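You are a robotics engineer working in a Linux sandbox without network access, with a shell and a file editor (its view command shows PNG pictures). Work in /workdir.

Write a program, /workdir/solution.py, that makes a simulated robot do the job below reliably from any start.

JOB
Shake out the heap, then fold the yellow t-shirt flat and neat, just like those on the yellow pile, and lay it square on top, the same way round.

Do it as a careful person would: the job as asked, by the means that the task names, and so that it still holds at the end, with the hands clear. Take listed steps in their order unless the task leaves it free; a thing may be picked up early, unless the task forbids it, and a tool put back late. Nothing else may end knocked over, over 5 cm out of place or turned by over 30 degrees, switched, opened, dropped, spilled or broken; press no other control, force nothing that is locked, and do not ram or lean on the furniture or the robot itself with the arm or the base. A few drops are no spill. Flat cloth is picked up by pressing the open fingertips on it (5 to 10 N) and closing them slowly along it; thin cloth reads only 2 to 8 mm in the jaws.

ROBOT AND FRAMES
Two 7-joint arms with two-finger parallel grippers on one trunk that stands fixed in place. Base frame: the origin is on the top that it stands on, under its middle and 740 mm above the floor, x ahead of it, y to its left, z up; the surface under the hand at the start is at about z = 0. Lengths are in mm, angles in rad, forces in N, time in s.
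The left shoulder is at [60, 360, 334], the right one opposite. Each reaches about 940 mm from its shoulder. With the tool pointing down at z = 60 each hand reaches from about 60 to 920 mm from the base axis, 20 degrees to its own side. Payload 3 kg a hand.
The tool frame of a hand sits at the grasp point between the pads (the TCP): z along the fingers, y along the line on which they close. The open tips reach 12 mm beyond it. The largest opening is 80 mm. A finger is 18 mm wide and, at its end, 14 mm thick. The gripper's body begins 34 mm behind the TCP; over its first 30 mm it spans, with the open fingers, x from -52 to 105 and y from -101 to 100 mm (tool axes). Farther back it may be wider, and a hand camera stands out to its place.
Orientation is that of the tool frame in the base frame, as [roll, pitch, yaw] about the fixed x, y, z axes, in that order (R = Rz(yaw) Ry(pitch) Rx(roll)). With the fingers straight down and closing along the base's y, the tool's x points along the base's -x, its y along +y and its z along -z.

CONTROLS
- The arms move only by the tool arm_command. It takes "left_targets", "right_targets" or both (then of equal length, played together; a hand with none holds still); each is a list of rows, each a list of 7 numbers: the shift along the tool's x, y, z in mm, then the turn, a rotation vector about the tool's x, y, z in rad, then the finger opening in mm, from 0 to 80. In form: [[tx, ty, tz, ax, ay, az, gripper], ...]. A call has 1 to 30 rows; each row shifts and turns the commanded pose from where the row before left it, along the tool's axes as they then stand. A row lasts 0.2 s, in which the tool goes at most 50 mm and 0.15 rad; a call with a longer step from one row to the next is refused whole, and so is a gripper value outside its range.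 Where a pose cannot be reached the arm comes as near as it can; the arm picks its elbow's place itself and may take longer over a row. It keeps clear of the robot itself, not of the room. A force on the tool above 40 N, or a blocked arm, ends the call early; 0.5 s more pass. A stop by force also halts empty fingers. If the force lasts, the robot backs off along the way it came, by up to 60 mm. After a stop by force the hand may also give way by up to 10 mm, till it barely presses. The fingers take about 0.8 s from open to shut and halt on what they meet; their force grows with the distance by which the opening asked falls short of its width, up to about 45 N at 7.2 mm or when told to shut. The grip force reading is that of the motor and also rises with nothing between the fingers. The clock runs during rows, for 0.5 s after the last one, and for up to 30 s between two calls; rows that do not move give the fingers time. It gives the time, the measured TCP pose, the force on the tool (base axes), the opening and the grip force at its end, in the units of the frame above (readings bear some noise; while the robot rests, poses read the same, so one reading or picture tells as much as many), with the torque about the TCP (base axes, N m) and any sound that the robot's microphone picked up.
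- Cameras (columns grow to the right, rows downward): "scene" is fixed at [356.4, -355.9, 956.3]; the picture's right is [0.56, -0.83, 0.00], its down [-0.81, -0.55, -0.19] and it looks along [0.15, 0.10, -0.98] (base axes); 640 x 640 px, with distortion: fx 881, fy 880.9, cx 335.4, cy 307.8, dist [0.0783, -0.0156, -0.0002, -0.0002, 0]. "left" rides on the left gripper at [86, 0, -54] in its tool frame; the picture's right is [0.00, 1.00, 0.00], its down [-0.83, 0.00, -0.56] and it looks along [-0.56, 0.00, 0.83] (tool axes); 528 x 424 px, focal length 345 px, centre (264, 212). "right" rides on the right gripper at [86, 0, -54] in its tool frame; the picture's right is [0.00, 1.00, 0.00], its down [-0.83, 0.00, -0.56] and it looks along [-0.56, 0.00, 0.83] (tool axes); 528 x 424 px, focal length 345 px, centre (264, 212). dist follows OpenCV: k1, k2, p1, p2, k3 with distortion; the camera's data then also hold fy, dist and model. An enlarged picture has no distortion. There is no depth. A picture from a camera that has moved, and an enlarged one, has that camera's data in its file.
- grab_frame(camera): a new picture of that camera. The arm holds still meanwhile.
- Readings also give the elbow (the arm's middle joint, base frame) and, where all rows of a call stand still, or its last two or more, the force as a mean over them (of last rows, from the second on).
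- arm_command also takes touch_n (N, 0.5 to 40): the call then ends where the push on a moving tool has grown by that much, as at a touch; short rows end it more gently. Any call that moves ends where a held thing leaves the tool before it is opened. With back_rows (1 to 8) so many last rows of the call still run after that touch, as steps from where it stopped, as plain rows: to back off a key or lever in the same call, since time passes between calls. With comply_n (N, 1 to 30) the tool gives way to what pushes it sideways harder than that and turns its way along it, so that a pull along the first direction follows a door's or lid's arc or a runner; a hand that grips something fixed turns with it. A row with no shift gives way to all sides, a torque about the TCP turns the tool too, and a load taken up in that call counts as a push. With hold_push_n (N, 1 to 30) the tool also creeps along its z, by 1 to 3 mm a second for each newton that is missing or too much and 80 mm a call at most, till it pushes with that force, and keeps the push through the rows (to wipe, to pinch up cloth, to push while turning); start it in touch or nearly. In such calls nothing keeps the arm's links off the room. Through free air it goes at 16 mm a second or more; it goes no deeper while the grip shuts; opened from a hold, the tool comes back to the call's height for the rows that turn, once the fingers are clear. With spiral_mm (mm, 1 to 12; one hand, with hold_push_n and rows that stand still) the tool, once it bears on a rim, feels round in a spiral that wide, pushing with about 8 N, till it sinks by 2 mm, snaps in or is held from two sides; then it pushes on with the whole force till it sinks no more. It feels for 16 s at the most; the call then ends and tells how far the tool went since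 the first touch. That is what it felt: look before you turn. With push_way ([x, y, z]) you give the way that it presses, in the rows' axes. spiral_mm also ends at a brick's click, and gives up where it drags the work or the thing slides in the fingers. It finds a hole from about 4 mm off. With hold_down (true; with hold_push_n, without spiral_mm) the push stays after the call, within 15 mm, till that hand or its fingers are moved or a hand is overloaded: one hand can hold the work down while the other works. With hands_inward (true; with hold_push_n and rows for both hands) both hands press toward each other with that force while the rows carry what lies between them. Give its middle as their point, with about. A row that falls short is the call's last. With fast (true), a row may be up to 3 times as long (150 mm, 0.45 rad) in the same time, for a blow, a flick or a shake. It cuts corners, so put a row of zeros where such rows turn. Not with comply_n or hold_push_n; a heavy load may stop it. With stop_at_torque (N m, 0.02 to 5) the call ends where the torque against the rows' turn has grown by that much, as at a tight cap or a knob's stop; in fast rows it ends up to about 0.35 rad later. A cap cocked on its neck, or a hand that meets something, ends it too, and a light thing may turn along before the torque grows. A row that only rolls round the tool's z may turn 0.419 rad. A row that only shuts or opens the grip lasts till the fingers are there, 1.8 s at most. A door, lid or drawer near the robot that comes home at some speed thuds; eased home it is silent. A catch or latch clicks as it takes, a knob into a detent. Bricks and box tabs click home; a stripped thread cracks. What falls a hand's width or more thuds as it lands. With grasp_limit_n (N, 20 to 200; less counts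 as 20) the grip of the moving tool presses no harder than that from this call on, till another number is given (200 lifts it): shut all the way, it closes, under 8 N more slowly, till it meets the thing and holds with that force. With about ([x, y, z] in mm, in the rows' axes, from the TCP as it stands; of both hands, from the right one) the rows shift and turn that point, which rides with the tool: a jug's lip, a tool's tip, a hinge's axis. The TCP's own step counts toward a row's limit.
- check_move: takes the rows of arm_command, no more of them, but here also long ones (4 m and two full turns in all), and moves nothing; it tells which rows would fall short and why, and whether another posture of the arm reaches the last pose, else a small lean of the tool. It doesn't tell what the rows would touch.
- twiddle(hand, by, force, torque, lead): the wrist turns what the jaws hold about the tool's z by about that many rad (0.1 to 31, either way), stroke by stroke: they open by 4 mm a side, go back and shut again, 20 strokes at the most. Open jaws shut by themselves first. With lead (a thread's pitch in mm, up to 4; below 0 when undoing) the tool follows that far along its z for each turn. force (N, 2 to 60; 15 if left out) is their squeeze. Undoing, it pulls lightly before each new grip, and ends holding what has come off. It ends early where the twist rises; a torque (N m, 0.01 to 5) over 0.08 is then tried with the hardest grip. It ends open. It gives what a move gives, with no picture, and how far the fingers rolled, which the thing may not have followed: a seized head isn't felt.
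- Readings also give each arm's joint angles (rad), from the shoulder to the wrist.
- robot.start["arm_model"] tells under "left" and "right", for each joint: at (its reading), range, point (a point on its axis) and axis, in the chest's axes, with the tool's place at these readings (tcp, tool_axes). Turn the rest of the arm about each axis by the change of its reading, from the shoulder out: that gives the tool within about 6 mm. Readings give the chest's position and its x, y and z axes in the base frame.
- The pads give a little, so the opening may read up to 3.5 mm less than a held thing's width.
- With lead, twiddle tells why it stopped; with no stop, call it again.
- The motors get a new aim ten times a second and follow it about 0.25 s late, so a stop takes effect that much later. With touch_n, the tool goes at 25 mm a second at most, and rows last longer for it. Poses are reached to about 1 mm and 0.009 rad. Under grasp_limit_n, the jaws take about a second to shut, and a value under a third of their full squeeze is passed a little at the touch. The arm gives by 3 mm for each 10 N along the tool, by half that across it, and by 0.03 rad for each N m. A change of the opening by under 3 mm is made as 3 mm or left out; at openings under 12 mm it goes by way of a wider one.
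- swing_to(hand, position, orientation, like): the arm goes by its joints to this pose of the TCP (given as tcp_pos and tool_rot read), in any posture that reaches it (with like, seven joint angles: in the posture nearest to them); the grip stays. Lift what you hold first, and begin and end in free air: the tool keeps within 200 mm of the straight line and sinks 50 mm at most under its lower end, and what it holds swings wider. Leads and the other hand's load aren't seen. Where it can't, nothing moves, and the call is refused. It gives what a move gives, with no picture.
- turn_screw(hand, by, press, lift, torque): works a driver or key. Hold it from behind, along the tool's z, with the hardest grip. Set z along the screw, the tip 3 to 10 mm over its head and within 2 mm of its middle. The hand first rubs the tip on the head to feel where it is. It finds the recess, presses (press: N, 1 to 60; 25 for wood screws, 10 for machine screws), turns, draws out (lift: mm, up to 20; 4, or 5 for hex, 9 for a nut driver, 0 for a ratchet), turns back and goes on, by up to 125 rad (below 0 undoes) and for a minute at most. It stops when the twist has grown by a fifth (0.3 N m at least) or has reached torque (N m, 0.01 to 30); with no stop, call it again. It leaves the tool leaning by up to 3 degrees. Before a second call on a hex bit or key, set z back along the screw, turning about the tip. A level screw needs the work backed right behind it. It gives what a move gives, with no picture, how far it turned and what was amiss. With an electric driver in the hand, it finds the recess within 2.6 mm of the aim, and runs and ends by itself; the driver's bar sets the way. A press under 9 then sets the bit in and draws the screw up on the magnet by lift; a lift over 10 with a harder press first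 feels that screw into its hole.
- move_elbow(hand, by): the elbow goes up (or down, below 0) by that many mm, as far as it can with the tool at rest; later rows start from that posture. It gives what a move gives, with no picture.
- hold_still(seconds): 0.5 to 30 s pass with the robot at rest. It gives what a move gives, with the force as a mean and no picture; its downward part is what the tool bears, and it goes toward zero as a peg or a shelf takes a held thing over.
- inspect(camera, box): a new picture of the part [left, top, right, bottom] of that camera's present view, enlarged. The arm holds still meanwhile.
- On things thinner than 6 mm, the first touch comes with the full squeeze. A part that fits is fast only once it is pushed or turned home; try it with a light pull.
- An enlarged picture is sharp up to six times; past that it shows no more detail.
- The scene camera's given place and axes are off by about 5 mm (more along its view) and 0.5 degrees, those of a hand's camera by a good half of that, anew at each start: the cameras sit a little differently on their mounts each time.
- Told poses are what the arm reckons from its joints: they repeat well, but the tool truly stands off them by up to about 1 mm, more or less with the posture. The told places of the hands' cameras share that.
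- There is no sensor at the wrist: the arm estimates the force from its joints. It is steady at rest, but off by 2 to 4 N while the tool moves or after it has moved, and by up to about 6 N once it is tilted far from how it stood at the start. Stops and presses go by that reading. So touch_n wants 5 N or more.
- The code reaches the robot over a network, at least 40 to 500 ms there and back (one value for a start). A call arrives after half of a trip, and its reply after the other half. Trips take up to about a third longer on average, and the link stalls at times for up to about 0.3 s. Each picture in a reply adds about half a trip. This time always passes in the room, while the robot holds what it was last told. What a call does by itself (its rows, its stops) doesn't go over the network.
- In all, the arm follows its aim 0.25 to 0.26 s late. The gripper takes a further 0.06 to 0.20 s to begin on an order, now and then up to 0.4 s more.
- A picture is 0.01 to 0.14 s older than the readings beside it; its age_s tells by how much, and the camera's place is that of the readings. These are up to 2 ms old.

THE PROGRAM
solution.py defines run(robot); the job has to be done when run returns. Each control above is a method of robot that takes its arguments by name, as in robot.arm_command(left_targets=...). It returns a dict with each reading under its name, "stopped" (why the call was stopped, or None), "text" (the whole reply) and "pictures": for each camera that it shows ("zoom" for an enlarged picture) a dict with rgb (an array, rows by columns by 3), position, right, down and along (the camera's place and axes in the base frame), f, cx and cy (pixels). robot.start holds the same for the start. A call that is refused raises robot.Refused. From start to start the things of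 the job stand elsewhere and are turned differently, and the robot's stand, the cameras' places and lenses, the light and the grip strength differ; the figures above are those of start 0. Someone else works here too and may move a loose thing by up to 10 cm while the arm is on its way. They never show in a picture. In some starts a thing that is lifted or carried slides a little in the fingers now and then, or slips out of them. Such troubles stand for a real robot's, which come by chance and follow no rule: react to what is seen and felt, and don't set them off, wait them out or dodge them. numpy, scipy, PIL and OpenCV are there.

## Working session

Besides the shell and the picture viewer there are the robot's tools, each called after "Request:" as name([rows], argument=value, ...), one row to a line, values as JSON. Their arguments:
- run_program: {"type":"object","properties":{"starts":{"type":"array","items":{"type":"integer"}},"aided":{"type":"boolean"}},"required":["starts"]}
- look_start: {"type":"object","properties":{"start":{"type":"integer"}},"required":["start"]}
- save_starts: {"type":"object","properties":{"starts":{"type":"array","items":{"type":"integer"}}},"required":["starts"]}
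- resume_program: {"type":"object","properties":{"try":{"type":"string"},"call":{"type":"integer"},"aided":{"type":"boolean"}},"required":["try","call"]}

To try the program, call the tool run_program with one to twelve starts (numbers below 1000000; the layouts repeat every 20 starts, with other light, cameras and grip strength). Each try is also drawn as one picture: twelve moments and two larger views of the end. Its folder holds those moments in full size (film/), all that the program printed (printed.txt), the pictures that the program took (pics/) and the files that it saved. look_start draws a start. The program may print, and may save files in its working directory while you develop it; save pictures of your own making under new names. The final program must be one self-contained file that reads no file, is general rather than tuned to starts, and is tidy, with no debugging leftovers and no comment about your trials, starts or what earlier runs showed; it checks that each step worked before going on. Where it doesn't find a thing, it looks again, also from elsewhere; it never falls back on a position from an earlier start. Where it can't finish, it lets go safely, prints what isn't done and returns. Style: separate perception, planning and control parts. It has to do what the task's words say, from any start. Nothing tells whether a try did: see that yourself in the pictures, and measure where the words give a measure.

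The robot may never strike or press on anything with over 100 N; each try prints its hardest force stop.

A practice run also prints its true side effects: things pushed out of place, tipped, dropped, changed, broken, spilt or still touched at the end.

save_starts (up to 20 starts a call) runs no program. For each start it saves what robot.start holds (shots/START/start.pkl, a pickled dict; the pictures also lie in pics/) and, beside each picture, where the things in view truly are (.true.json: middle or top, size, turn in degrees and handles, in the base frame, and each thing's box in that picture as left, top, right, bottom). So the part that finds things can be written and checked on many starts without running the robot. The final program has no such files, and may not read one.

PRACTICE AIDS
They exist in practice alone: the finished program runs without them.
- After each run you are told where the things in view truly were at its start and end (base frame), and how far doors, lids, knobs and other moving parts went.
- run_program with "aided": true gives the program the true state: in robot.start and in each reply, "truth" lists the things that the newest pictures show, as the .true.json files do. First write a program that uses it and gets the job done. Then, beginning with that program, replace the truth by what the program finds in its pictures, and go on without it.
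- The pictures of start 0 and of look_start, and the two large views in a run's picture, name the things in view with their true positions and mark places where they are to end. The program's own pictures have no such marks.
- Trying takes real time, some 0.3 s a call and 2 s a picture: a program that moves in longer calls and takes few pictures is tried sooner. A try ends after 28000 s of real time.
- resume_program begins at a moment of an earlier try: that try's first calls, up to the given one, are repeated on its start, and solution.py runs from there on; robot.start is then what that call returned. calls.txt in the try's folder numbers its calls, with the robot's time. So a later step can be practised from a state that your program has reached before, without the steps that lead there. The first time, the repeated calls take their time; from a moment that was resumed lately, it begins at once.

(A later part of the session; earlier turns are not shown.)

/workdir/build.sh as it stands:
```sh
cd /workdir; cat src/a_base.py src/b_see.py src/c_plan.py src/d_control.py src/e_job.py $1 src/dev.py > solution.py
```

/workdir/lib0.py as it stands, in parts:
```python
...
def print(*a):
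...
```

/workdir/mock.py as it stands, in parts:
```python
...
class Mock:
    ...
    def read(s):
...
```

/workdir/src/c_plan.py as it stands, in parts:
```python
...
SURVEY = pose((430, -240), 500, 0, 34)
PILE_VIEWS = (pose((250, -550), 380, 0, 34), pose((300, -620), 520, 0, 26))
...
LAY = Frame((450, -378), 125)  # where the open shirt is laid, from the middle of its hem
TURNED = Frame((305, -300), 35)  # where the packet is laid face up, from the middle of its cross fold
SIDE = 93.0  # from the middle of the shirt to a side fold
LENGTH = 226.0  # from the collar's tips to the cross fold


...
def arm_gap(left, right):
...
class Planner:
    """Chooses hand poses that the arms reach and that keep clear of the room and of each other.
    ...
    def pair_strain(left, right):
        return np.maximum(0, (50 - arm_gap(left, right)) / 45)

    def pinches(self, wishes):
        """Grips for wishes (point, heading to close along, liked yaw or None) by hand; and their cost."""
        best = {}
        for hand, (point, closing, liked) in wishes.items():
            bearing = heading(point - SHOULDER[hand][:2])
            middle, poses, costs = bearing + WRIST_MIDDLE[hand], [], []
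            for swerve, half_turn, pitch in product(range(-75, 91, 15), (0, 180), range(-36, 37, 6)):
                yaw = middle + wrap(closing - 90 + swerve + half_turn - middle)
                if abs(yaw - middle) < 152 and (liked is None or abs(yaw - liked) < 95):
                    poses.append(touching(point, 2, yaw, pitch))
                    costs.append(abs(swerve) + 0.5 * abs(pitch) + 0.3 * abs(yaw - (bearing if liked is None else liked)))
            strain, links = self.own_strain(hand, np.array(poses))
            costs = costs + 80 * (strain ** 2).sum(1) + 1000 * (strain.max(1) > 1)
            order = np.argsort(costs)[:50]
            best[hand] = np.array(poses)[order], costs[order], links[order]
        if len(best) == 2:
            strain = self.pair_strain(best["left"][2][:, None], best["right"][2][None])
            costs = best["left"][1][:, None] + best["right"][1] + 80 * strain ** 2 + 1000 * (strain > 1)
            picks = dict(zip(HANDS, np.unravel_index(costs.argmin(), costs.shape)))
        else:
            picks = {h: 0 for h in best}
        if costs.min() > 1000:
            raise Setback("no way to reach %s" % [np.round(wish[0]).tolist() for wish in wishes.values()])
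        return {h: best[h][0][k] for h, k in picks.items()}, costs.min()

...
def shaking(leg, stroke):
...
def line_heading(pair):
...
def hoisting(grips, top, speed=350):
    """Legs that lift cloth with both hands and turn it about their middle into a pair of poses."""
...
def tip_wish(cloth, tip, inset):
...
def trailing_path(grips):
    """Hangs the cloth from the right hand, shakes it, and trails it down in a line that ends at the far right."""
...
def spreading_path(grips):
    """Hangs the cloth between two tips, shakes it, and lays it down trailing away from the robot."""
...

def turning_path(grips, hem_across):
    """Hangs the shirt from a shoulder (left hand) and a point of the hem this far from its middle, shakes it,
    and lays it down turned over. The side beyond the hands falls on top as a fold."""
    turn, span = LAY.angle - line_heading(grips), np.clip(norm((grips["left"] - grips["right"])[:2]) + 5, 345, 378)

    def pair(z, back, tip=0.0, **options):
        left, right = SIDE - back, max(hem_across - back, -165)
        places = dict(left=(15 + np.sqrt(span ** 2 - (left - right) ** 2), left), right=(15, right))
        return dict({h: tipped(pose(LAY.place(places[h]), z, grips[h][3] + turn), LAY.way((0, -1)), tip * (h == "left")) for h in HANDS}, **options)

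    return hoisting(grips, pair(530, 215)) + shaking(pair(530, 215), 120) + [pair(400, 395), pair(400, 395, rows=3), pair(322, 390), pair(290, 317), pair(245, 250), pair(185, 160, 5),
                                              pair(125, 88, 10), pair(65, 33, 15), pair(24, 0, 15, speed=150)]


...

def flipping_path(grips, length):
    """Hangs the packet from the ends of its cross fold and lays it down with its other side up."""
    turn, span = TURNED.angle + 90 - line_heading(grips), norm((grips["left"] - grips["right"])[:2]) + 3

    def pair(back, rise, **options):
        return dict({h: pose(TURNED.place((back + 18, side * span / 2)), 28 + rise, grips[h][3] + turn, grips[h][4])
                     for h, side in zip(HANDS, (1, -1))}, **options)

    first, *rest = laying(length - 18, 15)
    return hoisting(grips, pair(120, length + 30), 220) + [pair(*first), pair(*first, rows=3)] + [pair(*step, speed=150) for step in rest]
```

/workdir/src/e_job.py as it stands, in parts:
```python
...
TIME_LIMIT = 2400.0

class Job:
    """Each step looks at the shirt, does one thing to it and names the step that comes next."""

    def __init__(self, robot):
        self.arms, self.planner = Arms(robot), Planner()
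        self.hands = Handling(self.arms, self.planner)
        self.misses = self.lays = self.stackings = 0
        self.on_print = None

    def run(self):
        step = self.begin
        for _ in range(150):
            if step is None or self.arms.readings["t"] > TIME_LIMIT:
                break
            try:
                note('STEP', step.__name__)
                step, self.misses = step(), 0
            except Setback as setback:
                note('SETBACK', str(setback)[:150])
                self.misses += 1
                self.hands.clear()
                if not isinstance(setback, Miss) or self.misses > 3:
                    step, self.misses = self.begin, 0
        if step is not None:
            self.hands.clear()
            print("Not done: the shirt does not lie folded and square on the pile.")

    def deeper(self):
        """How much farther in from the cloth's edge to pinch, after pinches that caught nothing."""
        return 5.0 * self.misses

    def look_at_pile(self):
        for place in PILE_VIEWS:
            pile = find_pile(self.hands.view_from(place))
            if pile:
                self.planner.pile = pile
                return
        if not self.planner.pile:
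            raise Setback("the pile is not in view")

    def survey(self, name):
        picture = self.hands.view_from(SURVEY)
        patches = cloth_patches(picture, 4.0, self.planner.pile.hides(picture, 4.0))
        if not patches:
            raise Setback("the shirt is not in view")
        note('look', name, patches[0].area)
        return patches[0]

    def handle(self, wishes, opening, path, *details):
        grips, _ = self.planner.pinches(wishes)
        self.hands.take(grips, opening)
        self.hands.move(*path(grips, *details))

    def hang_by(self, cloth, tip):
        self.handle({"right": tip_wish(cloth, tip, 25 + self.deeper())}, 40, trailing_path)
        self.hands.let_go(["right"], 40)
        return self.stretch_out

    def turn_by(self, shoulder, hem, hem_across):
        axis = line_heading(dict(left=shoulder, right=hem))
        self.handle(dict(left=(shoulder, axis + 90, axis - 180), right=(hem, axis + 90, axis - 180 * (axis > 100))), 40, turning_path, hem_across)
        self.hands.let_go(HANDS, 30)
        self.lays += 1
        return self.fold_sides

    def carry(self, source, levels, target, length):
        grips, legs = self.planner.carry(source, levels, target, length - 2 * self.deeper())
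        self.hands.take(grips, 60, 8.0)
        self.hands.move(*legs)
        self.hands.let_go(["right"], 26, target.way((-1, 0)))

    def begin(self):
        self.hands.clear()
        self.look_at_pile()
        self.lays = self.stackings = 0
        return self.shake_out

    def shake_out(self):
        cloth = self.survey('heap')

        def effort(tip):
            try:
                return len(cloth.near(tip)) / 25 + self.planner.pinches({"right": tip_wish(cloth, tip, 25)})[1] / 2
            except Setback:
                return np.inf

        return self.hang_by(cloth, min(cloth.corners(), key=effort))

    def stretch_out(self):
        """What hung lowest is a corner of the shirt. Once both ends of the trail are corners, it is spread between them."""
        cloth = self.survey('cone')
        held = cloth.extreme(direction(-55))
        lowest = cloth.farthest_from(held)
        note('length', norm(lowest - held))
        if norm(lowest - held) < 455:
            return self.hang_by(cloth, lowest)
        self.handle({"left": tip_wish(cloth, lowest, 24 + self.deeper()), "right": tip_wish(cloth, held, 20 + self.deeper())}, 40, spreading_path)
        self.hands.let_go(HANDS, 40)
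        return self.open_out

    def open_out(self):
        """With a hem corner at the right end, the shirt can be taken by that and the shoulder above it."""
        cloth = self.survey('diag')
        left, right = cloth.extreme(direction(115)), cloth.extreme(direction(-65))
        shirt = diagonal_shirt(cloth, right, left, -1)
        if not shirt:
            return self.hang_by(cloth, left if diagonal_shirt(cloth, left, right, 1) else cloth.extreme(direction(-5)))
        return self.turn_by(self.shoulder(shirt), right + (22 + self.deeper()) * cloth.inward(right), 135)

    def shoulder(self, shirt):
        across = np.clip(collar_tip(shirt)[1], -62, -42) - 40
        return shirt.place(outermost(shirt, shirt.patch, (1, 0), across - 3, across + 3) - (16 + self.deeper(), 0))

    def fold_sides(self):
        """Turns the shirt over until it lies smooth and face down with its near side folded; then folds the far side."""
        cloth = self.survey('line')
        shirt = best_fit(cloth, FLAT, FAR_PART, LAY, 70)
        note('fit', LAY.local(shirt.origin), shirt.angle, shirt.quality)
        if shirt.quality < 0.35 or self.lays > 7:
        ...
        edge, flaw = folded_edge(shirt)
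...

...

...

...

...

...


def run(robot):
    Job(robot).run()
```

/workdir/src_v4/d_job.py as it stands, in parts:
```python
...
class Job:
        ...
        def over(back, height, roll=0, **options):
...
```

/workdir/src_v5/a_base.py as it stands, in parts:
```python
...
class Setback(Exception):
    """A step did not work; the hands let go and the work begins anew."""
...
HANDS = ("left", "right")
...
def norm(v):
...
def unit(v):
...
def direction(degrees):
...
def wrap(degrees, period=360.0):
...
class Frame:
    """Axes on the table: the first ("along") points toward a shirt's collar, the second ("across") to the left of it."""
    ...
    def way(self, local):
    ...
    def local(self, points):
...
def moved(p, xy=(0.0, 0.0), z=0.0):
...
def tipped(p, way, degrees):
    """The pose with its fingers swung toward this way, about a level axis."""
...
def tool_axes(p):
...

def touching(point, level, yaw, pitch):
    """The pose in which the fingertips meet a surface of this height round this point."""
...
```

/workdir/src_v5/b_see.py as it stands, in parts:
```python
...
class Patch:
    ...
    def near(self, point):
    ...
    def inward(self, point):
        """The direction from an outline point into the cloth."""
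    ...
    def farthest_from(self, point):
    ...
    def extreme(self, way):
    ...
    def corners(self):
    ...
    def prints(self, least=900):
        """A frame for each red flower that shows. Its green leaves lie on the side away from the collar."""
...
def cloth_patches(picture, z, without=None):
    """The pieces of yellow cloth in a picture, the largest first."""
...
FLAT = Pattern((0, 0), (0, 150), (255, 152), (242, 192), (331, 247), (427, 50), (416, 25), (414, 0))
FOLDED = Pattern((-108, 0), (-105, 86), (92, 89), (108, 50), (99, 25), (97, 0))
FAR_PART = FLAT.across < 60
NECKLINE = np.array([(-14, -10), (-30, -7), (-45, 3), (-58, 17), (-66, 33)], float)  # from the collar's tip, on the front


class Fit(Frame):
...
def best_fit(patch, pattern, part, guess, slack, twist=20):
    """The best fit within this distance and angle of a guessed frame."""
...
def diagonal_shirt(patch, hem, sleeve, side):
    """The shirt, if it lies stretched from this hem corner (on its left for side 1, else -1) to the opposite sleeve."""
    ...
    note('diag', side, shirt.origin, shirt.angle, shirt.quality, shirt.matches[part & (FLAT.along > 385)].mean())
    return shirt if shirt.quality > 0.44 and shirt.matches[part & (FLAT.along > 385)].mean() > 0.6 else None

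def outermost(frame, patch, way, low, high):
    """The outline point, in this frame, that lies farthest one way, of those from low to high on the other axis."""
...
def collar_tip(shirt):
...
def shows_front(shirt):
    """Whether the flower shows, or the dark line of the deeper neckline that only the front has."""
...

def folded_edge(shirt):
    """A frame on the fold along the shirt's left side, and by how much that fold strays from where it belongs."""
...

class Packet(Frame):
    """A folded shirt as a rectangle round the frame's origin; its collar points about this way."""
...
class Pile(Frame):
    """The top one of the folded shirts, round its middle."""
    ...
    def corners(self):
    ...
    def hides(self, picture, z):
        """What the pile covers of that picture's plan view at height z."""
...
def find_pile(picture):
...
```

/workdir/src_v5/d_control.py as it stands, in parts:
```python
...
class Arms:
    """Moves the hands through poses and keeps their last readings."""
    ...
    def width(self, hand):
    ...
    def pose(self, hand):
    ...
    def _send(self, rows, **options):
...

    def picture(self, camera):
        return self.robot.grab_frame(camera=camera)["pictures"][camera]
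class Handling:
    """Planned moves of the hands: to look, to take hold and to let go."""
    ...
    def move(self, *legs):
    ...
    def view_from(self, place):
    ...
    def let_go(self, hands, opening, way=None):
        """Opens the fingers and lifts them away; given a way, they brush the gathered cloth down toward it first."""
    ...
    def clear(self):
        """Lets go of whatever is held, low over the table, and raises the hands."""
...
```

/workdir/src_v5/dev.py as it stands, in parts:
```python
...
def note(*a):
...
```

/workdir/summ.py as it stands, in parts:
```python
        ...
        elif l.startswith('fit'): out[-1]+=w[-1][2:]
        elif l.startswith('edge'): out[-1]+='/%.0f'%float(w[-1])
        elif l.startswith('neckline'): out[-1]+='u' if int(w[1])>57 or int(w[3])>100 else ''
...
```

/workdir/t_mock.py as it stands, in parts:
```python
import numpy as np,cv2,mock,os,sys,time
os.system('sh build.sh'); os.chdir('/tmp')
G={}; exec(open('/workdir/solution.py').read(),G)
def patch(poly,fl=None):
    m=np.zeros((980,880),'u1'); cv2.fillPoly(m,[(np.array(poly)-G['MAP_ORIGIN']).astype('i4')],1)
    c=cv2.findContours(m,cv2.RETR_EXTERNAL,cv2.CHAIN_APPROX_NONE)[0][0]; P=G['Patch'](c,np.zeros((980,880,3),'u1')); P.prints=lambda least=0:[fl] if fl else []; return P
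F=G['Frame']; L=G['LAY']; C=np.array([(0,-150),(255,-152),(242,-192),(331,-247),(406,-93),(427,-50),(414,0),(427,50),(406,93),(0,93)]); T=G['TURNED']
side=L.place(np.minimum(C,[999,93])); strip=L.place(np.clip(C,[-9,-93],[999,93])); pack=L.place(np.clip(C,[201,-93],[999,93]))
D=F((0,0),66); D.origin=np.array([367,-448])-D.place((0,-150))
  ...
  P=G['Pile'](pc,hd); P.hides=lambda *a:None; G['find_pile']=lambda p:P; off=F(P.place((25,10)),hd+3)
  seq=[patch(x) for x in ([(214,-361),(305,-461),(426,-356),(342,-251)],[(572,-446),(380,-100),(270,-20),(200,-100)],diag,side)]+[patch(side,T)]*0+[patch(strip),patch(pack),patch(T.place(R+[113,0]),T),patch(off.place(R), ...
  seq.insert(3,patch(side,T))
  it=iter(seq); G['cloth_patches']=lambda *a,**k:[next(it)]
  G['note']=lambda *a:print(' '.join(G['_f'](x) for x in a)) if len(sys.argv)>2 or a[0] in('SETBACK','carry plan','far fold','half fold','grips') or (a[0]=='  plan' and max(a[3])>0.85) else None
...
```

```bash
cd /workdir; python3 - <<'E'
def edit(p,*pairs):
    s=open(p).read()
    for a,b in pairs:
        assert s.count(a)==1,(p,a,s.count(a))
        s=s.replace(a,b)
    open(p,'w').write(s)
def between(p,a,b,new):
    s=open(p).read(); i=s.index(a); j=s.index(b,i); open(p,'w').write(s[:i]+new+s[j:])

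edit('src/b_see.py',
("FAR_PART = FLAT.across < 60\n","FAR_PART = FLAT.across < 60\nBODY_PART = FAR_PART & ((FLAT.along < 200) | (FLAT.across > -75))\nFAR_SLEEVE, FAR_HEM = FLAT.corners[4], FLAT.corners[1]\n"),
("shirt.quality > 0.44 and shirt.matches[part & (FLAT.along > 385)].mean() > 0.6 else","shirt.quality > 0.6 and shirt.matches[part & (FLAT.along > 385)].mean() > 0.58 else"))
between('src/b_see.py','def folded_edge','class Packet','''class Lay:
    """The shirt as it lies with its left side folded in."""

    def __init__(self, patch, guess):
        self.shirt = shirt = best_fit(patch, FLAT, FAR_PART, guess, 70)
        note('fit', guess.local(shirt.origin), shirt.angle, shirt.quality)
        if shirt.quality < 0.45:
            raise Setback("the shirt does not lie flat")
        self.flatness = shirt.matches[BODY_PART].mean()
        self.sleeve, self.hem = patch.extreme(shirt.way((0.35, -1))), patch.extreme(shirt.way((-1, -1)))
        self.sleeve_off, self.hem_off = shirt.place(FAR_SLEEVE) - self.sleeve, shirt.place(FAR_HEM) - self.hem
        along, across = np.array([outermost(shirt, patch, (0, 1), a - 12, a + 12) for a in range(30, 381, 50)]).T
        self.fold = np.poly1d(np.polyfit(along, across, 1))
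        self.crooked = np.abs(across - self.fold(along)).max()
        note('edge', across, 'body', self.flatness, 'sleeve', norm(self.sleeve_off), 'hem', norm(self.hem_off), 'crooked', self.crooked)


''')

edit('src/c_plan.py',
('''SIDE = 93.0  # from the middle of the shirt to a side fold
LENGTH = 226.0  # from the collar's tips to the cross fold
''','''WIDTH = 186.0  # of the folded shirt
LENGTH = 220.0  # from the collar's tips to the cross fold
# From the middle of the shirt to a side fold, by the distance from the hem. The lower half, which ends
# up underneath, is a little narrower: it stays hidden, and its wider flaps stay shut when the packet hangs.
SIDE_FOLD = np.poly1d([0.028, 85.0])
SHOULDER_HOLD, HEM_HOLD = 100.0, 72.0  # from the middle of the shirt to the pinches that make that fold
'''),
("(50 - arm_gap(left, right)) / 45","(62 - arm_gap(left, right)) / 54"),
("def pinches(self, wishes):","def pinches(self, wishes, level=2.0):"),("touching(point, 2, yaw, pitch)","touching(point, level, yaw, pitch)"),
)
between('src/c_plan.py','def turning_path','def flipping_path','''def turning_path(grips, hem_across, span):
    """Shakes the shirt, which hangs from a shoulder (left hand) and a point of the hem this far from its middle,
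    and lays it down turned over. The side beyond the hands falls on top as a fold."""
    turn = LAY.angle - line_heading(grips)

    def pair(z, back, tip=0.0, **options):
        left, right = SHOULDER_HOLD - back, max(hem_across - back, -165)
        places = dict(left=(388, left), right=(388 - np.sqrt(span ** 2 - (left - right) ** 2), right))
        return dict({h: tipped(pose(LAY.place(places[h]), z, grips[h][3] + turn), LAY.way((0, -1)), tip * (h == "left")) for h in HANDS}, **options)

    top = pair(530, 215)
    return [top, *shaking(top, 120), pair(400, 400), pair(400, 400, rows=3), pair(328, 395), pair(292, 317), pair(245, 250),
            pair(185, 160, 5), pair(125, 88, 10), pair(65, 33, 15), pair(24, 0, 15, speed=150)]


def folding_path(grips, way, pulls, travels, rise):
    """Draws each grip aside by its pull, then takes it in an arch this way by its travel, to land a little higher."""
    legs = []
    for angle in np.radians([6, 15, 30, 45, 60, 75, 90, 105, 120, 135, 150, 162, 172, 180, 180]):
        leg, share = {"speed": 260 if legs else 100}, angle / np.pi
        for hand, grip in grips.items():
            radius = travels[hand] / 2
            p = moved(grip, pulls.get(hand, 0) + way * radius * (1 - np.cos(angle)), 0.9 * (radius + 8) * np.sin(angle) + rise * share)
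            p[4] *= max(0, 1 - 2 * share)
            leg[hand] = tipped(p, -way, 18 * max(0, 2 * share - 1))
        legs.append(leg)
    return legs


''')
edit('src/d_control.py',
('''    def picture(self, camera):''','''    def tauten(self, longest):
        """Draws the hands apart until the cloth between them pulls, and tells how far apart they then are."""
        def line():
            return (self.pose("left") - self.pose("right"))[:3]

        count = int(np.clip((longest - norm(line())) / 5, 1, 30))
        with suppress(Setback):
            self._send({h: [[*(step * unit(line()) @ tool_axes(self.pose(h))), 0, 0, 0, 0]] * count
                        for h, step in zip(HANDS, (2.5, -2.5))}, touch_n=6.0)
        note('taut', norm(line()))
        if min(self.width(h) for h in HANDS) < 1.0:
            raise Setback("the shirt has slipped out")
        return norm(line())

    def picture(self, camera):'''))
between('src/e_job.py','class Job:','def run(robot)','''class Job:
    """Each step looks at the shirt, does one thing to it and names the step that comes next."""

    def __init__(self, robot):
        self.arms, self.planner = Arms(robot), Planner()
        self.hands = Handling(self.arms, self.planner)
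        self.misses = self.stackings = 0
        self.lays, self.was_face_down, self.on_print = [], False, None

    def run(self):
        step = self.begin
        for _ in range(200):
            if step is None or self.arms.readings["t"] > TIME_LIMIT:
                break
            try:
                note('STEP', step.__name__)
                step, self.misses = step(), 0
            except Setback as setback:
                note('SETBACK', str(setback)[:150])
                self.misses += 1
                self.hands.clear()
                if not isinstance(setback, Miss) or self.misses > 4:
                    step, self.misses = self.begin, 0
        if step is not None:
            self.hands.clear()
            print("Not done: the shirt does not lie folded and square on the pile.")

    def deeper(self):
        """How much farther in from the cloth's edge to pinch, after pinches that caught nothing."""
        return 5.0 * self.misses

    def look_at_pile(self):
        for place in PILE_VIEWS:
            pile = find_pile(self.hands.view_from(place))
            if pile:
                self.planner.pile = pile
                return
        if not self.planner.pile:
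            raise Setback("the pile is not in view")

    def loose_cloth(self, places):
        """The largest piece of yellow cloth beside the pile, from the first of these places that shows one."""
        for place in places:
            picture = self.hands.view_from(place)
            for patch in cloth_patches(picture, 4.0, self.planner.pile.hides(picture, 4.0)):
                return patch
        return None

    def survey(self, name):
        cloth = self.loose_cloth([SURVEY])
        if not cloth:
            raise Setback("the shirt is not in view")
        note('look', name, cloth.area)
        return cloth

    def take(self, wishes, opening, level=2.0):
        grips, _ = self.planner.pinches(wishes, level)
        self.hands.take(grips, opening)
        return grips

    def hang(self, grips):
        self.hands.move(*trailing_path(grips))
        self.hands.let_go(["right"], 40)
        return self.stretch_out

    def hang_by(self, cloth, tips):
        """Hangs the cloth up by the one of these tips that is the most pointed and the easiest to reach."""
        def effort(tip):
            try:
                return len(cloth.near(tip)) / 25 + self.planner.pinches({"right": tip_wish(cloth, tip, 25)})[1] / 2
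            except Setback:
                return np.inf

        return self.hang(self.take({"right": tip_wish(cloth, min(tips, key=effort), 25 + self.deeper())}, 40))

    def turn_by(self, shirt, hem, hem_across):
        """Takes the shirt by this point of its hem and by the shoulder above, pulls it taut and turns it over."""
        across = np.clip(collar_tip(shirt)[1], -58, -48) + 53 - SHOULDER_HOLD
        shoulder = shirt.place(outermost(shirt, shirt.patch, (1, 0), across - 3, across + 3) - (18 + self.deeper(), 0))
        axis = line_heading(dict(left=shoulder, right=hem))
        grips = self.take(dict(left=(shoulder, axis + 90, axis - 180), right=(hem, axis + 90, axis - 180 * (axis > 100))), 40)
        self.hands.move(*hoisting(grips, turning_path(grips, hem_across, min(norm(shoulder - hem) - 5, 355))[0]))
        self.hands.move(*turning_path(grips, hem_across, self.arms.tauten(415) - 4))
        self.hands.let_go(HANDS, 30)
        return self.fold_sides

    def carry(self, source, levels, target, length):
        grips, legs = self.planner.carry(source, levels, target, length - 2 * self.deeper())
        self.hands.take(grips, 60, 8.0)
        self.hands.move(*legs)
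        self.hands.let_go(["right"], 26, target.way((-1, 0)))

    def begin(self):
        self.hands.clear()
        self.look_at_pile()
        self.stackings = 0
        return self.shake_out

    def shake_out(self):
        cloth = self.loose_cloth([SURVEY, *PILE_VIEWS])
        if not cloth:
            return self.lift_off_pile
        note('look heap', cloth.area)
        return self.hang_by(cloth, cloth.corners())

    def lift_off_pile(self):
        """Feels for the shirt on the pile, spot by spot."""
        pile = self.planner.pile
        spot = pile.place([(20, 0), (-55, -45), (70, 45), (70, -45), (-55, 45)][self.misses])
        return self.hang(self.take({"right": (spot, pile.angle, pile.angle - 90)}, 50, Pile.TOP + 10))

    def stretch_out(self):
        """What hung lowest is a corner of the shirt. Once both ends of the trail are corners, it is spread between them."""
        cloth = self.survey('cone')
        held = cloth.extreme(direction(-55))
        lowest = cloth.farthest_from(held)
        note('length', norm(lowest - held))
        if norm(lowest - held) < 455:
            return self.hang_by(cloth, [lowest])
        grips = self.take({"left": tip_wish(cloth, lowest, 24 + self.deeper()), "right": tip_wish(cloth, held, 20 + self.deeper())}, 40)
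        self.hands.move(*spreading_path(grips))
        self.hands.let_go(HANDS, 40)
        return self.open_out

    def open_out(self):
        """With a hem corner at the right end, the shirt can be taken by that and the shoulder above it."""
        cloth = self.survey('diag')
        left, right = cloth.extreme(direction(115)), cloth.extreme(direction(-65))
        shirt = diagonal_shirt(cloth, right, left, -1)
        if shirt:
            self.lays, self.was_face_down = [], False
            return self.turn_by(shirt, right + (22 + self.deeper()) * cloth.inward(right), 135)
        if diagonal_shirt(cloth, left, right, 1):
            return self.hang_by(cloth, [left])
        return self.hang_by(cloth, [cloth.extreme(direction(degrees)) for degrees in (10, 40)])

    def fold_sides(self):
        """Turns the shirt over until it lies smooth and face down with its near side folded; then folds the far side."""
        cloth = self.survey('line')
        lay = Lay(cloth, LAY)
        shirt, patience = lay.shirt, 1 + 0.12 * len(self.lays)
        face_down = not shows_front(shirt) and not self.was_face_down
        flaws = ((1 - lay.flatness) / 0.17, norm(lay.sleeve_off) / 36, norm(lay.hem_off) / 14, lay.crooked / 6,
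                 abs(lay.fold(0) - SIDE_FOLD(0)) / 14, abs(lay.fold(400) - SIDE_FOLD(400)) / 13)
        note('flaws', face_down, flaws, max(flaws) / patience)
        if not face_down or max(flaws) > patience:
            if len(self.lays) > 6 or max(self.lays[-2:] + [lay.flatness]) < 0.55 and len(self.lays) > 1:
                return self.hang_by(cloth, [shirt.place(collar_tip(shirt))])
            hem = outermost(shirt, cloth, (-1, 0), -HEM_HOLD - 3, -HEM_HOLD + 3) + (22 + self.deeper(), 0)
            step = self.turn_by(shirt, shirt.place(hem), HEM_HOLD)
            self.lays.append(lay.flatness)
            self.was_face_down = face_down
            return step
        opening, inset = 28.0, 8 + self.deeper()
        points = dict(left=lay.sleeve + shirt.way((-13, 9 + inset)), right=lay.hem + shirt.way((16, inset)))
        pulls = dict(left=lay.sleeve_off, right=np.zeros(2))
        ends = {h: shirt.local(p + pulls[h]) for h, p in points.items()}
        travels = {h: 2 * (lay.fold(along) - 2 * SIDE_FOLD(along) - across) - opening - 6 for h, (along, across) in ends.items()}
        note('far fold', ends, travels)
        grips = self.take({h: (p, shirt.angle + 90, shirt.angle - 180) for h, p in points.items()}, opening)
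        self.hands.move(*folding_path(grips, shirt.way((0, 1)), pulls, travels, 12))
        self.hands.let_go(HANDS, 24, shirt.way((0, 1)))
        return self.fold_in_half

    def fold_in_half(self):
        cloth = self.survey('strip')
        strip = Packet(cloth, LAY.angle)
        if abs(strip.width - WIDTH) > 22 or strip.length < 405 or strip.sticks_out > 25:
            raise Setback("the sides are not folded straight")
        opening, inset = 34.0, 11 + self.deeper()
        points = {h: cloth.extreme(strip.way((-1, side))) + strip.way((inset, -10 * side)) for h, side in zip(HANDS, (-1, 1))}
        travels = {h: 2 * (strip.length / 2 - LENGTH - strip.local(p)[0]) - opening - 12 for h, p in points.items()}
        note('half fold', travels)
        grips = self.take({h: (points[h], strip.angle, strip.angle - turn) for h, turn in zip(HANDS, (270, 90))}, opening)
        self.hands.move(*folding_path(grips, strip.way((1, 0)), {}, travels, 18))
        self.hands.let_go(HANDS, 22, strip.way((1, 0)))
        return self.turn_face_up

    def turn_face_up(self):
        packet = Packet(self.survey('packet'), LAY.angle)
        if abs(packet.length - LENGTH) > 30 or abs(packet.width - WIDTH) > 28:
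            raise Setback("the shirt is not folded in half")
        points = {h: packet.place((12 + self.deeper() - packet.length / 2, side * (packet.width / 2 - 16))) for h, side in zip(HANDS, (-1, 1))}
        grips = self.take({h: (points[h], packet.angle, packet.angle - turn) for h, turn in zip(HANDS, (270, 90))}, 46)
        self.hands.move(*flipping_path(grips, packet.length))
        self.hands.let_go(HANDS, 26, TURNED.way((-1, 0)))
        return self.stack

    def stack(self):
        self.look_at_pile()
        cloth = self.survey('turned')
        packet, flowers = Packet(cloth, TURNED.angle), cloth.prints()
        if not flowers or abs(packet.length - 230) > 35 or abs(packet.width - WIDTH) > 30:
            raise Setback("the packet is not neat")
        self.on_print = Frame(flowers[0].local(packet.origin), packet.angle - flowers[0].angle), packet.length
        note('flower', packet.local(flowers[0].origin), flowers[0].angle - packet.angle)
        self.carry(packet, (0, Pile.TOP), self.aim(), packet.length)
        self.stackings += 1
        return self.inspect

    def aim(self):
        return Frame(self.planner.pile.place((7, 0)), self.planner.pile.angle)

    def inspect(self):
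        if self.loose_cloth([SURVEY]):
            raise Setback("the packet is not on the pile")
        picture = self.hands.view_from(PILE_VIEWS[0])
        note('look stacked')
        flowers = [flower for patch in cloth_patches(picture, Pile.TOP + 18) for flower in patch.prints()]
        if not flowers:
            raise Setback("the packet's front does not show")
        flower, (relative, length) = min(flowers, key=lambda f: norm(f.origin - self.aim().origin)), self.on_print
        packet = Frame(flower.place(relative.origin), flower.angle + relative.angle)
        offset, twist = self.aim().local(packet.origin), wrap(packet.angle - self.aim().angle)
        note('stacked', offset, twist)
        if np.abs(offset).max() + 1.5 * abs(twist) < 22:
            return None
        if self.stackings > 2 or norm(offset) > 60 or abs(twist) > 35:
            raise Setback("the packet does not lie square")
        self.carry(packet, (Pile.TOP, 0), Frame(TURNED.place((length / 2, 0)), TURNED.angle), length)
        return self.stack


''')
s=open('t_mock.py').read()
s=s.replace("side=L.place(np.minimum(C,[999,93]))","C[-1]=(0,85); side=L.place(np.minimum(C,[999,95]))").replace("patch(off.place(R),off),patch(P.place(R),P)]","None,patch(off.place(R),off),patch(T.place(R+[113,0]),T),None,patch(P.place(R),P)]").replace("lambda *a,**k:[next(it)]","lambda *a,**k:[x for x in [next(it)] if x]").replace("pack=L.place(np.clip(C,[201,-93],[999,93]))","pack=L.place(np.clip(C,[205,-93],[999,93]))").replace("strip=L.place(np.clip(C,[-9,-93],[999,93]))","strip=L.place([(0,-85),(406,-96),(427,-50),(414,0),(427,50),(406,96),(0,85)])")
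open('t_mock.py','w').write(s)
s=open('summ.py').read()
s=s.replace("elif l.startswith('edge'): out[-1]+='/%.0f'%float(w[-1])","elif l.startswith('flaws'): out[-1]+='/%.1f'%float(w[-1])")
open('summ.py','w').write(s)
E
python3 t_mock.py 2 2>&1 | grep -v SWING| cut -c1-250 | tail -60
```

```text
grips {right:[401 -354 14.30 -5.26 0.00 0.00]}
grips {left:[273 -44 14.30 -84 0.00 0.00] right:[559 -430 15.17 -52 -6.00 0.00]}
grips {left:[470 -74 17.15 -152 30 0.00] right:[368 -423 16.90 73 24 0.00]}
  plan 32 strain [0.00 0.00 0.24 0.00 0.00 1.48 0.09] at 31 lean [5.45 36]
SETBACK no room for the arms
grips {right:[547 -288 14.30 -10.19 0.00 0.00]}
grips {right:[446 14.08 15.17 36 -6.00 0.00]}
grips {right:[178 -75 16.48 131 18.00 0.00]}
grips {right:[168 -97 16.90 3.87 24 0.00]}
grips {right:[432 -120 14.30 80 0.00 0.00]}
SETBACK the shirt is not in view
grips {right:[355 -469 16.48 55 18.00 0.00]}
  plan 10 strain [0.21 0.00 0.88 0.00] at 9 lean [4.51]
grips {right:[432 -120 14.30 80 0.00 0.00]}
SETBACK the shirt is not in view
SETBACK no way to reach [[164.0, -662.0]]
Traceback (most recent call last):
  File "/workdir/t_mock.py", line 18, in <module>
    t=time.time(); M=mock.Mock(verbose=len(sys.argv)>2); G['_run'](M); print('time',M.t,time.time()-t)
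                                                         ~~~~~~~~~^^^
  File "<string>", line 1045, in run
  File "<string>", line 837, in run
  File "<string>", line 920, in shake_out
  File "<string>", line 865, in loose_cloth
  File "/workdir/t_mock.py", line 16, in <lambda>
    it=iter(seq); G['cloth_patches']=lambda *a,**k:[x for x in [next(it)] if x]
                                                                ~~~~^^^^
StopIteration
```

```bash
cd /workdir; cat > ed.py <<'E'
def edit(p,*pairs):
    s=open(p).read()
    for a,b in pairs:
        assert s.count(a)==1,(p,a,s.count(a))
        s=s.replace(a,b)
    open(p,'w').write(s)
def between(p,a,b,new):
    s=open(p).read(); i=s.index(a); j=s.index(b,i); open(p,'w').write(s[:i]+new+s[j:])
E
python3 - <<'E'
from ed import *
edit('src/c_plan.py',("places = dict(left=(388, left), right=(388 - np.sqrt(span ** 2 - (left - right) ** 2), right))","length = np.sqrt(span ** 2 - (left - right) ** 2)\n        places = dict(left=(max(388, 12 + length), left), right=(max(388 - length, 12), right))"))
edit('src/e_job.py',("cloth.inward(right), 135)","cloth.inward(right), 125)"),("tauten(415)","tauten(410)"))
E
python3 t_mock.py 4 2>&1 | grep -v SWING| cut -c1-250 | awk '!s[$0]++' | tail -70
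```

```text
grips {right:[401 -354 14.30 -5.26 0.00 0.00]}
grips {left:[273 -44 14.30 -84 0.00 0.00] right:[559 -430 15.17 -52 -6.00 0.00]}
grips {left:[470 -74 17.15 -152 30 0.00] right:[368 -423 16.90 73 24 0.00]}
grips {left:[305 -7.76 14.30 -58 0.00 0.00] right:[497 -318 14.30 -58 0.00 0.00]}
far fold {left:[318 -230] right:[16.33 -142]} {left:234 right:79}
grips {left:[455 13.96 15.17 -25 -6.00 0.00] right:[556 -283 14.30 -55 0.00 0.00]}
half fold {left:346 right:346}
grips {left:[505 -323 16.90 -100 -24 0.00] right:[382 -412 14.30 35 0.00 0.00]}
BAD  t=118.7 15 {'l': ([308, -40, 35], 'err 0', 'mar 0.45 j6', 'own 233', 'q3 0.4'), 'r': ([184, -128, 32], 'err 0', 'mar 0.13 j4', 'own 82', 'q3 0.2')} gap (-50, 13, 2, 4) jump 0.34
BAD  t=120.2 5 {'l': ([294, -20, 129], 'err 0', 'mar 0.36 j4', 'own 219', 'q3 0.2'), 'r': ([171, -108, 126], 'err 0', 'mar 0.13 j4', 'own 107', 'q3 0.3')} gap (-66, 1, 2, 4) jump 0.67
grips {left:[390 -155 16.48 -145 -18.00 0.00] right:[268 -242 16.90 20 24 0.00]}
  plan 18 strain [0.00 0.00 0.00 0.38 0.00 0.00 0.88] at 16 lean [12.59 4.46]
carry plan 0.80 24 [318 -295 23 -55 24 0.00] [171 -588 71 -72 22 27]
grips {right:[318 -295 23 -55 24 0.00]}
SETBACK the packet does not lie square
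grips {right:[517 -243 15.90 5.10 -12.00 0.00]}
SETBACK the shirt is not in view
SETBACK no way to reach [[164.0, -662.0]]
Traceback (most recent call last):
  File "/workdir/t_mock.py", line 18, in <module>
    t=time.time(); M=mock.Mock(verbose=len(sys.argv)>2); G['_run'](M); print('time',M.t,time.time()-t)
                                                         ~~~~~~~~~^^^
  File "<string>", line 1046, in run
  File "<string>", line 838, in run
  File "<string>", line 921, in shake_out
  File "<string>", line 866, in loose_cloth
  File "/workdir/t_mock.py", line 16, in <lambda>
    it=iter(seq); G['cloth_patches']=lambda *a,**k:[x for x in [next(it)] if x]
                                                                ~~~~^^^^
StopIteration
```

```bash
cd /workdir; sed -i 's/patch(T.place(R+\[113,0\]),T)/patch(T.place(R+[113,0]),F(T.place((113,0)),T.angle))/g' t_mock.py; cat > t_half.py <<'E'
import numpy as np,cv2,mock,os,sys,time
os.system('sh build.sh'); os.chdir('/tmp')
G={}; exec(open('/workdir/solution.py').read(),G)
def patch(poly,fl=None):
    m=np.zeros((980,880),'u1'); cv2.fillPoly(m,[(np.array(poly)-G['MAP_ORIGIN']).astype('i4')],1)
    c=cv2.findContours(m,cv2.RETR_EXTERNAL,cv2.CHAIN_APPROX_NONE)[0][0]; P=G['Patch'](c,np.zeros((980,880,3),'u1')); return P
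L=G['LAY']; P=G['Pile']((190,-576),0); P.hides=lambda *a:None
G['cloth_patches']=lambda *a,**k:[patch(L.place([(0,-85),(406,-96),(427,-50),(414,0),(427,50),(406,96),(0,85)]))]
G['note']=lambda *a:print(' '.join(G['_f'](x) for x in a))
M=mock.Mock(verbose=True); J=G['Job'](M); J.planner.pile=P; J.hands.clear()
op=J.arms.play
def play(t,o):
    if len(t)==2: print(np.hstack([t['left'],t['right']]).round()[::2].astype(int))
    op(t,o); print('left',M.q['left'].round(2),M.A['left'].fk(M.q['left'])[2][[3,4,6]].round().tolist(),'right',M.A['right'].fk(M.q['right'])[2][[3,4,6]].round().tolist())
J.arms.play=play; J.fold_in_half()
E
python3 t_half.py | tail -22 | cut -c1-250
```

```text
 [ 507 -311   46 -100  -24    0  382 -412   46   35    0    0]]
     t=10.7 18 {'l': ([506, -321, 22], 'err 0', 'mar 0.54 j2', 'own 273', 'q3 0.1'), 'r': ([382, -412, 20], 'err 0', 'mar 0.14 j4', 'own 167', 'q3 -0.0')} gap (55, 17, 5, 5) jump 0.38
left [ 0.91  1.19  0.09  1.07  0.39  0.63 -1.11] [[254.0, 101.0, 375.0], [449.0, -189.0, 196.0], [513.0, -281.0, 114.0]] right [[233.0, -355.0, 611.0], [316.0, -354.0, 227.0], [382.0, -412.0, 120.0]]
     t=12.2 5 {'l': ([506, -321, 22], 'err 0', 'mar 0.54 j2', 'own 328', 'q3 0.1'), 'r': ([382, -412, 20], 'err 0', 'mar 0.20 j4', 'own 167', 'q3 -0.0')} gap (55, 0, 5, 5) jump 0.02
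     t=13.1 2 {'l': ([506, -321, 22], 'err 0', 'mar 0.54 j2', 'own 328', 'q3 0.1'), 'r': ([382, -412, 20], 'err 0', 'mar 0.21 j4', 'own 167', 'q3 -0.1')} gap (55, 0, 5, 5) jump 0.02
  plan 15 strain [0.00 0.00 0.37 0.44 0.00 0.00 0.63] at 14 lean [22 29]
[[ 505 -323   35 -100  -30    2  381 -411   32   35   -1    7]
 [ 492 -304  101 -100  -30    4  369 -393   99   35    4   16]
 [ 456 -253  164 -100  -26   -1  333 -341  161   35   12   20]
 [ 406 -182  189 -100  -22   -8  283 -270  186   35   22   19]
 [ 357 -111  170 -100  -26   -9  234 -199  167   35   29    6]
 [ 321  -59  113 -101  -27   -2  197 -147  111   35   26   -1]
 [ 309  -41   57 -101  -23    4  185 -129   54   35   20   -5]
 [ 308  -40   35 -102  -15    6  184 -128   32   35   17   -7]]
BAD  t=16.6 15 {'l': ([308, -40, 35], 'err 0', 'mar 0.53 j6', 'own 240', 'q3 0.3'), 'r': ([184, -128, 32], 'err 0', 'mar 0.13 j4', 'own 82', 'q3 0.2')} gap (-39, 13, 2, 4) jump 0.27
left [ 0.92  0.47  0.26  2.41  1.42 -0.04 -2.05] [[172.0, 178.0, 580.0], [212.0, -7.0, 236.0], [302.0, -12.0, 131.0]] right [[137.0, -253.0, 633.0], [182.0, -150.0, 256.0], [201.0, -102.0, 127.0]]
  plan 5 strain [0.00 0.00 0.24 0.44 0.00 0.00 0.63] at 0 lean [4.99 1.16]
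[[ 308  -40   35 -102  -15    6  184 -128   32   35   17   -7]
 [ 294  -20   49 -102  -15    6  171 -108   46   35   17   -7]
 [ 294  -20  129 -102  -20    6  171 -108  126   35   18   -7]]
BAD  t=18.1 5 {'l': ([294, -20, 129], 'err 0', 'mar 0.38 j4', 'own 227', 'q3 0.2'), 'r': ([171, -108, 126], 'err 0', 'mar 0.13 j4', 'own 107', 'q3 0.3')} gap (-48, 1, 2, 4) jump 0.40
left [ 0.96  0.09  0.19  2.65  1.17  0.11 -1.76] [[111.0, 261.0, 641.0], [198.0, 54.0, 319.0], [290.0, 16.0, 222.0]] right [[48.0, -336.0, 659.0], [164.0, -123.0, 351.0], [189.0, -81.0, 221.0]]
```

```bash
cd /workdir; ls; cat build.sh; wc -l src/*.py
```

```text
build.sh
e1.py
ed.py
gw.py
kin.py
lib0.py
log.txt
mock.py
mont.py
ov.py
pics
runs
seq.py
shots
solution.py
src
src_v1
src_v2
src_v3
src_v4
src_v5
start0
summ.py
surv.py
t_back.py
t_half.py
t_k.py
t_line.py
t_match.py
t_mock.py
t_probe.py
t_probe2.py
t_probe3.py
t_see.py
tools.py
view
x
cd /workdir; cat src/a_base.py src/b_see.py src/c_plan.py src/d_control.py src/e_job.py $1 src/dev.py > solution.py
  107 src/a_base.py
  254 src/b_see.py
  295 src/c_plan.py
  158 src/d_control.py
   32 src/dev.py
  232 src/e_job.py
 1078 total
```

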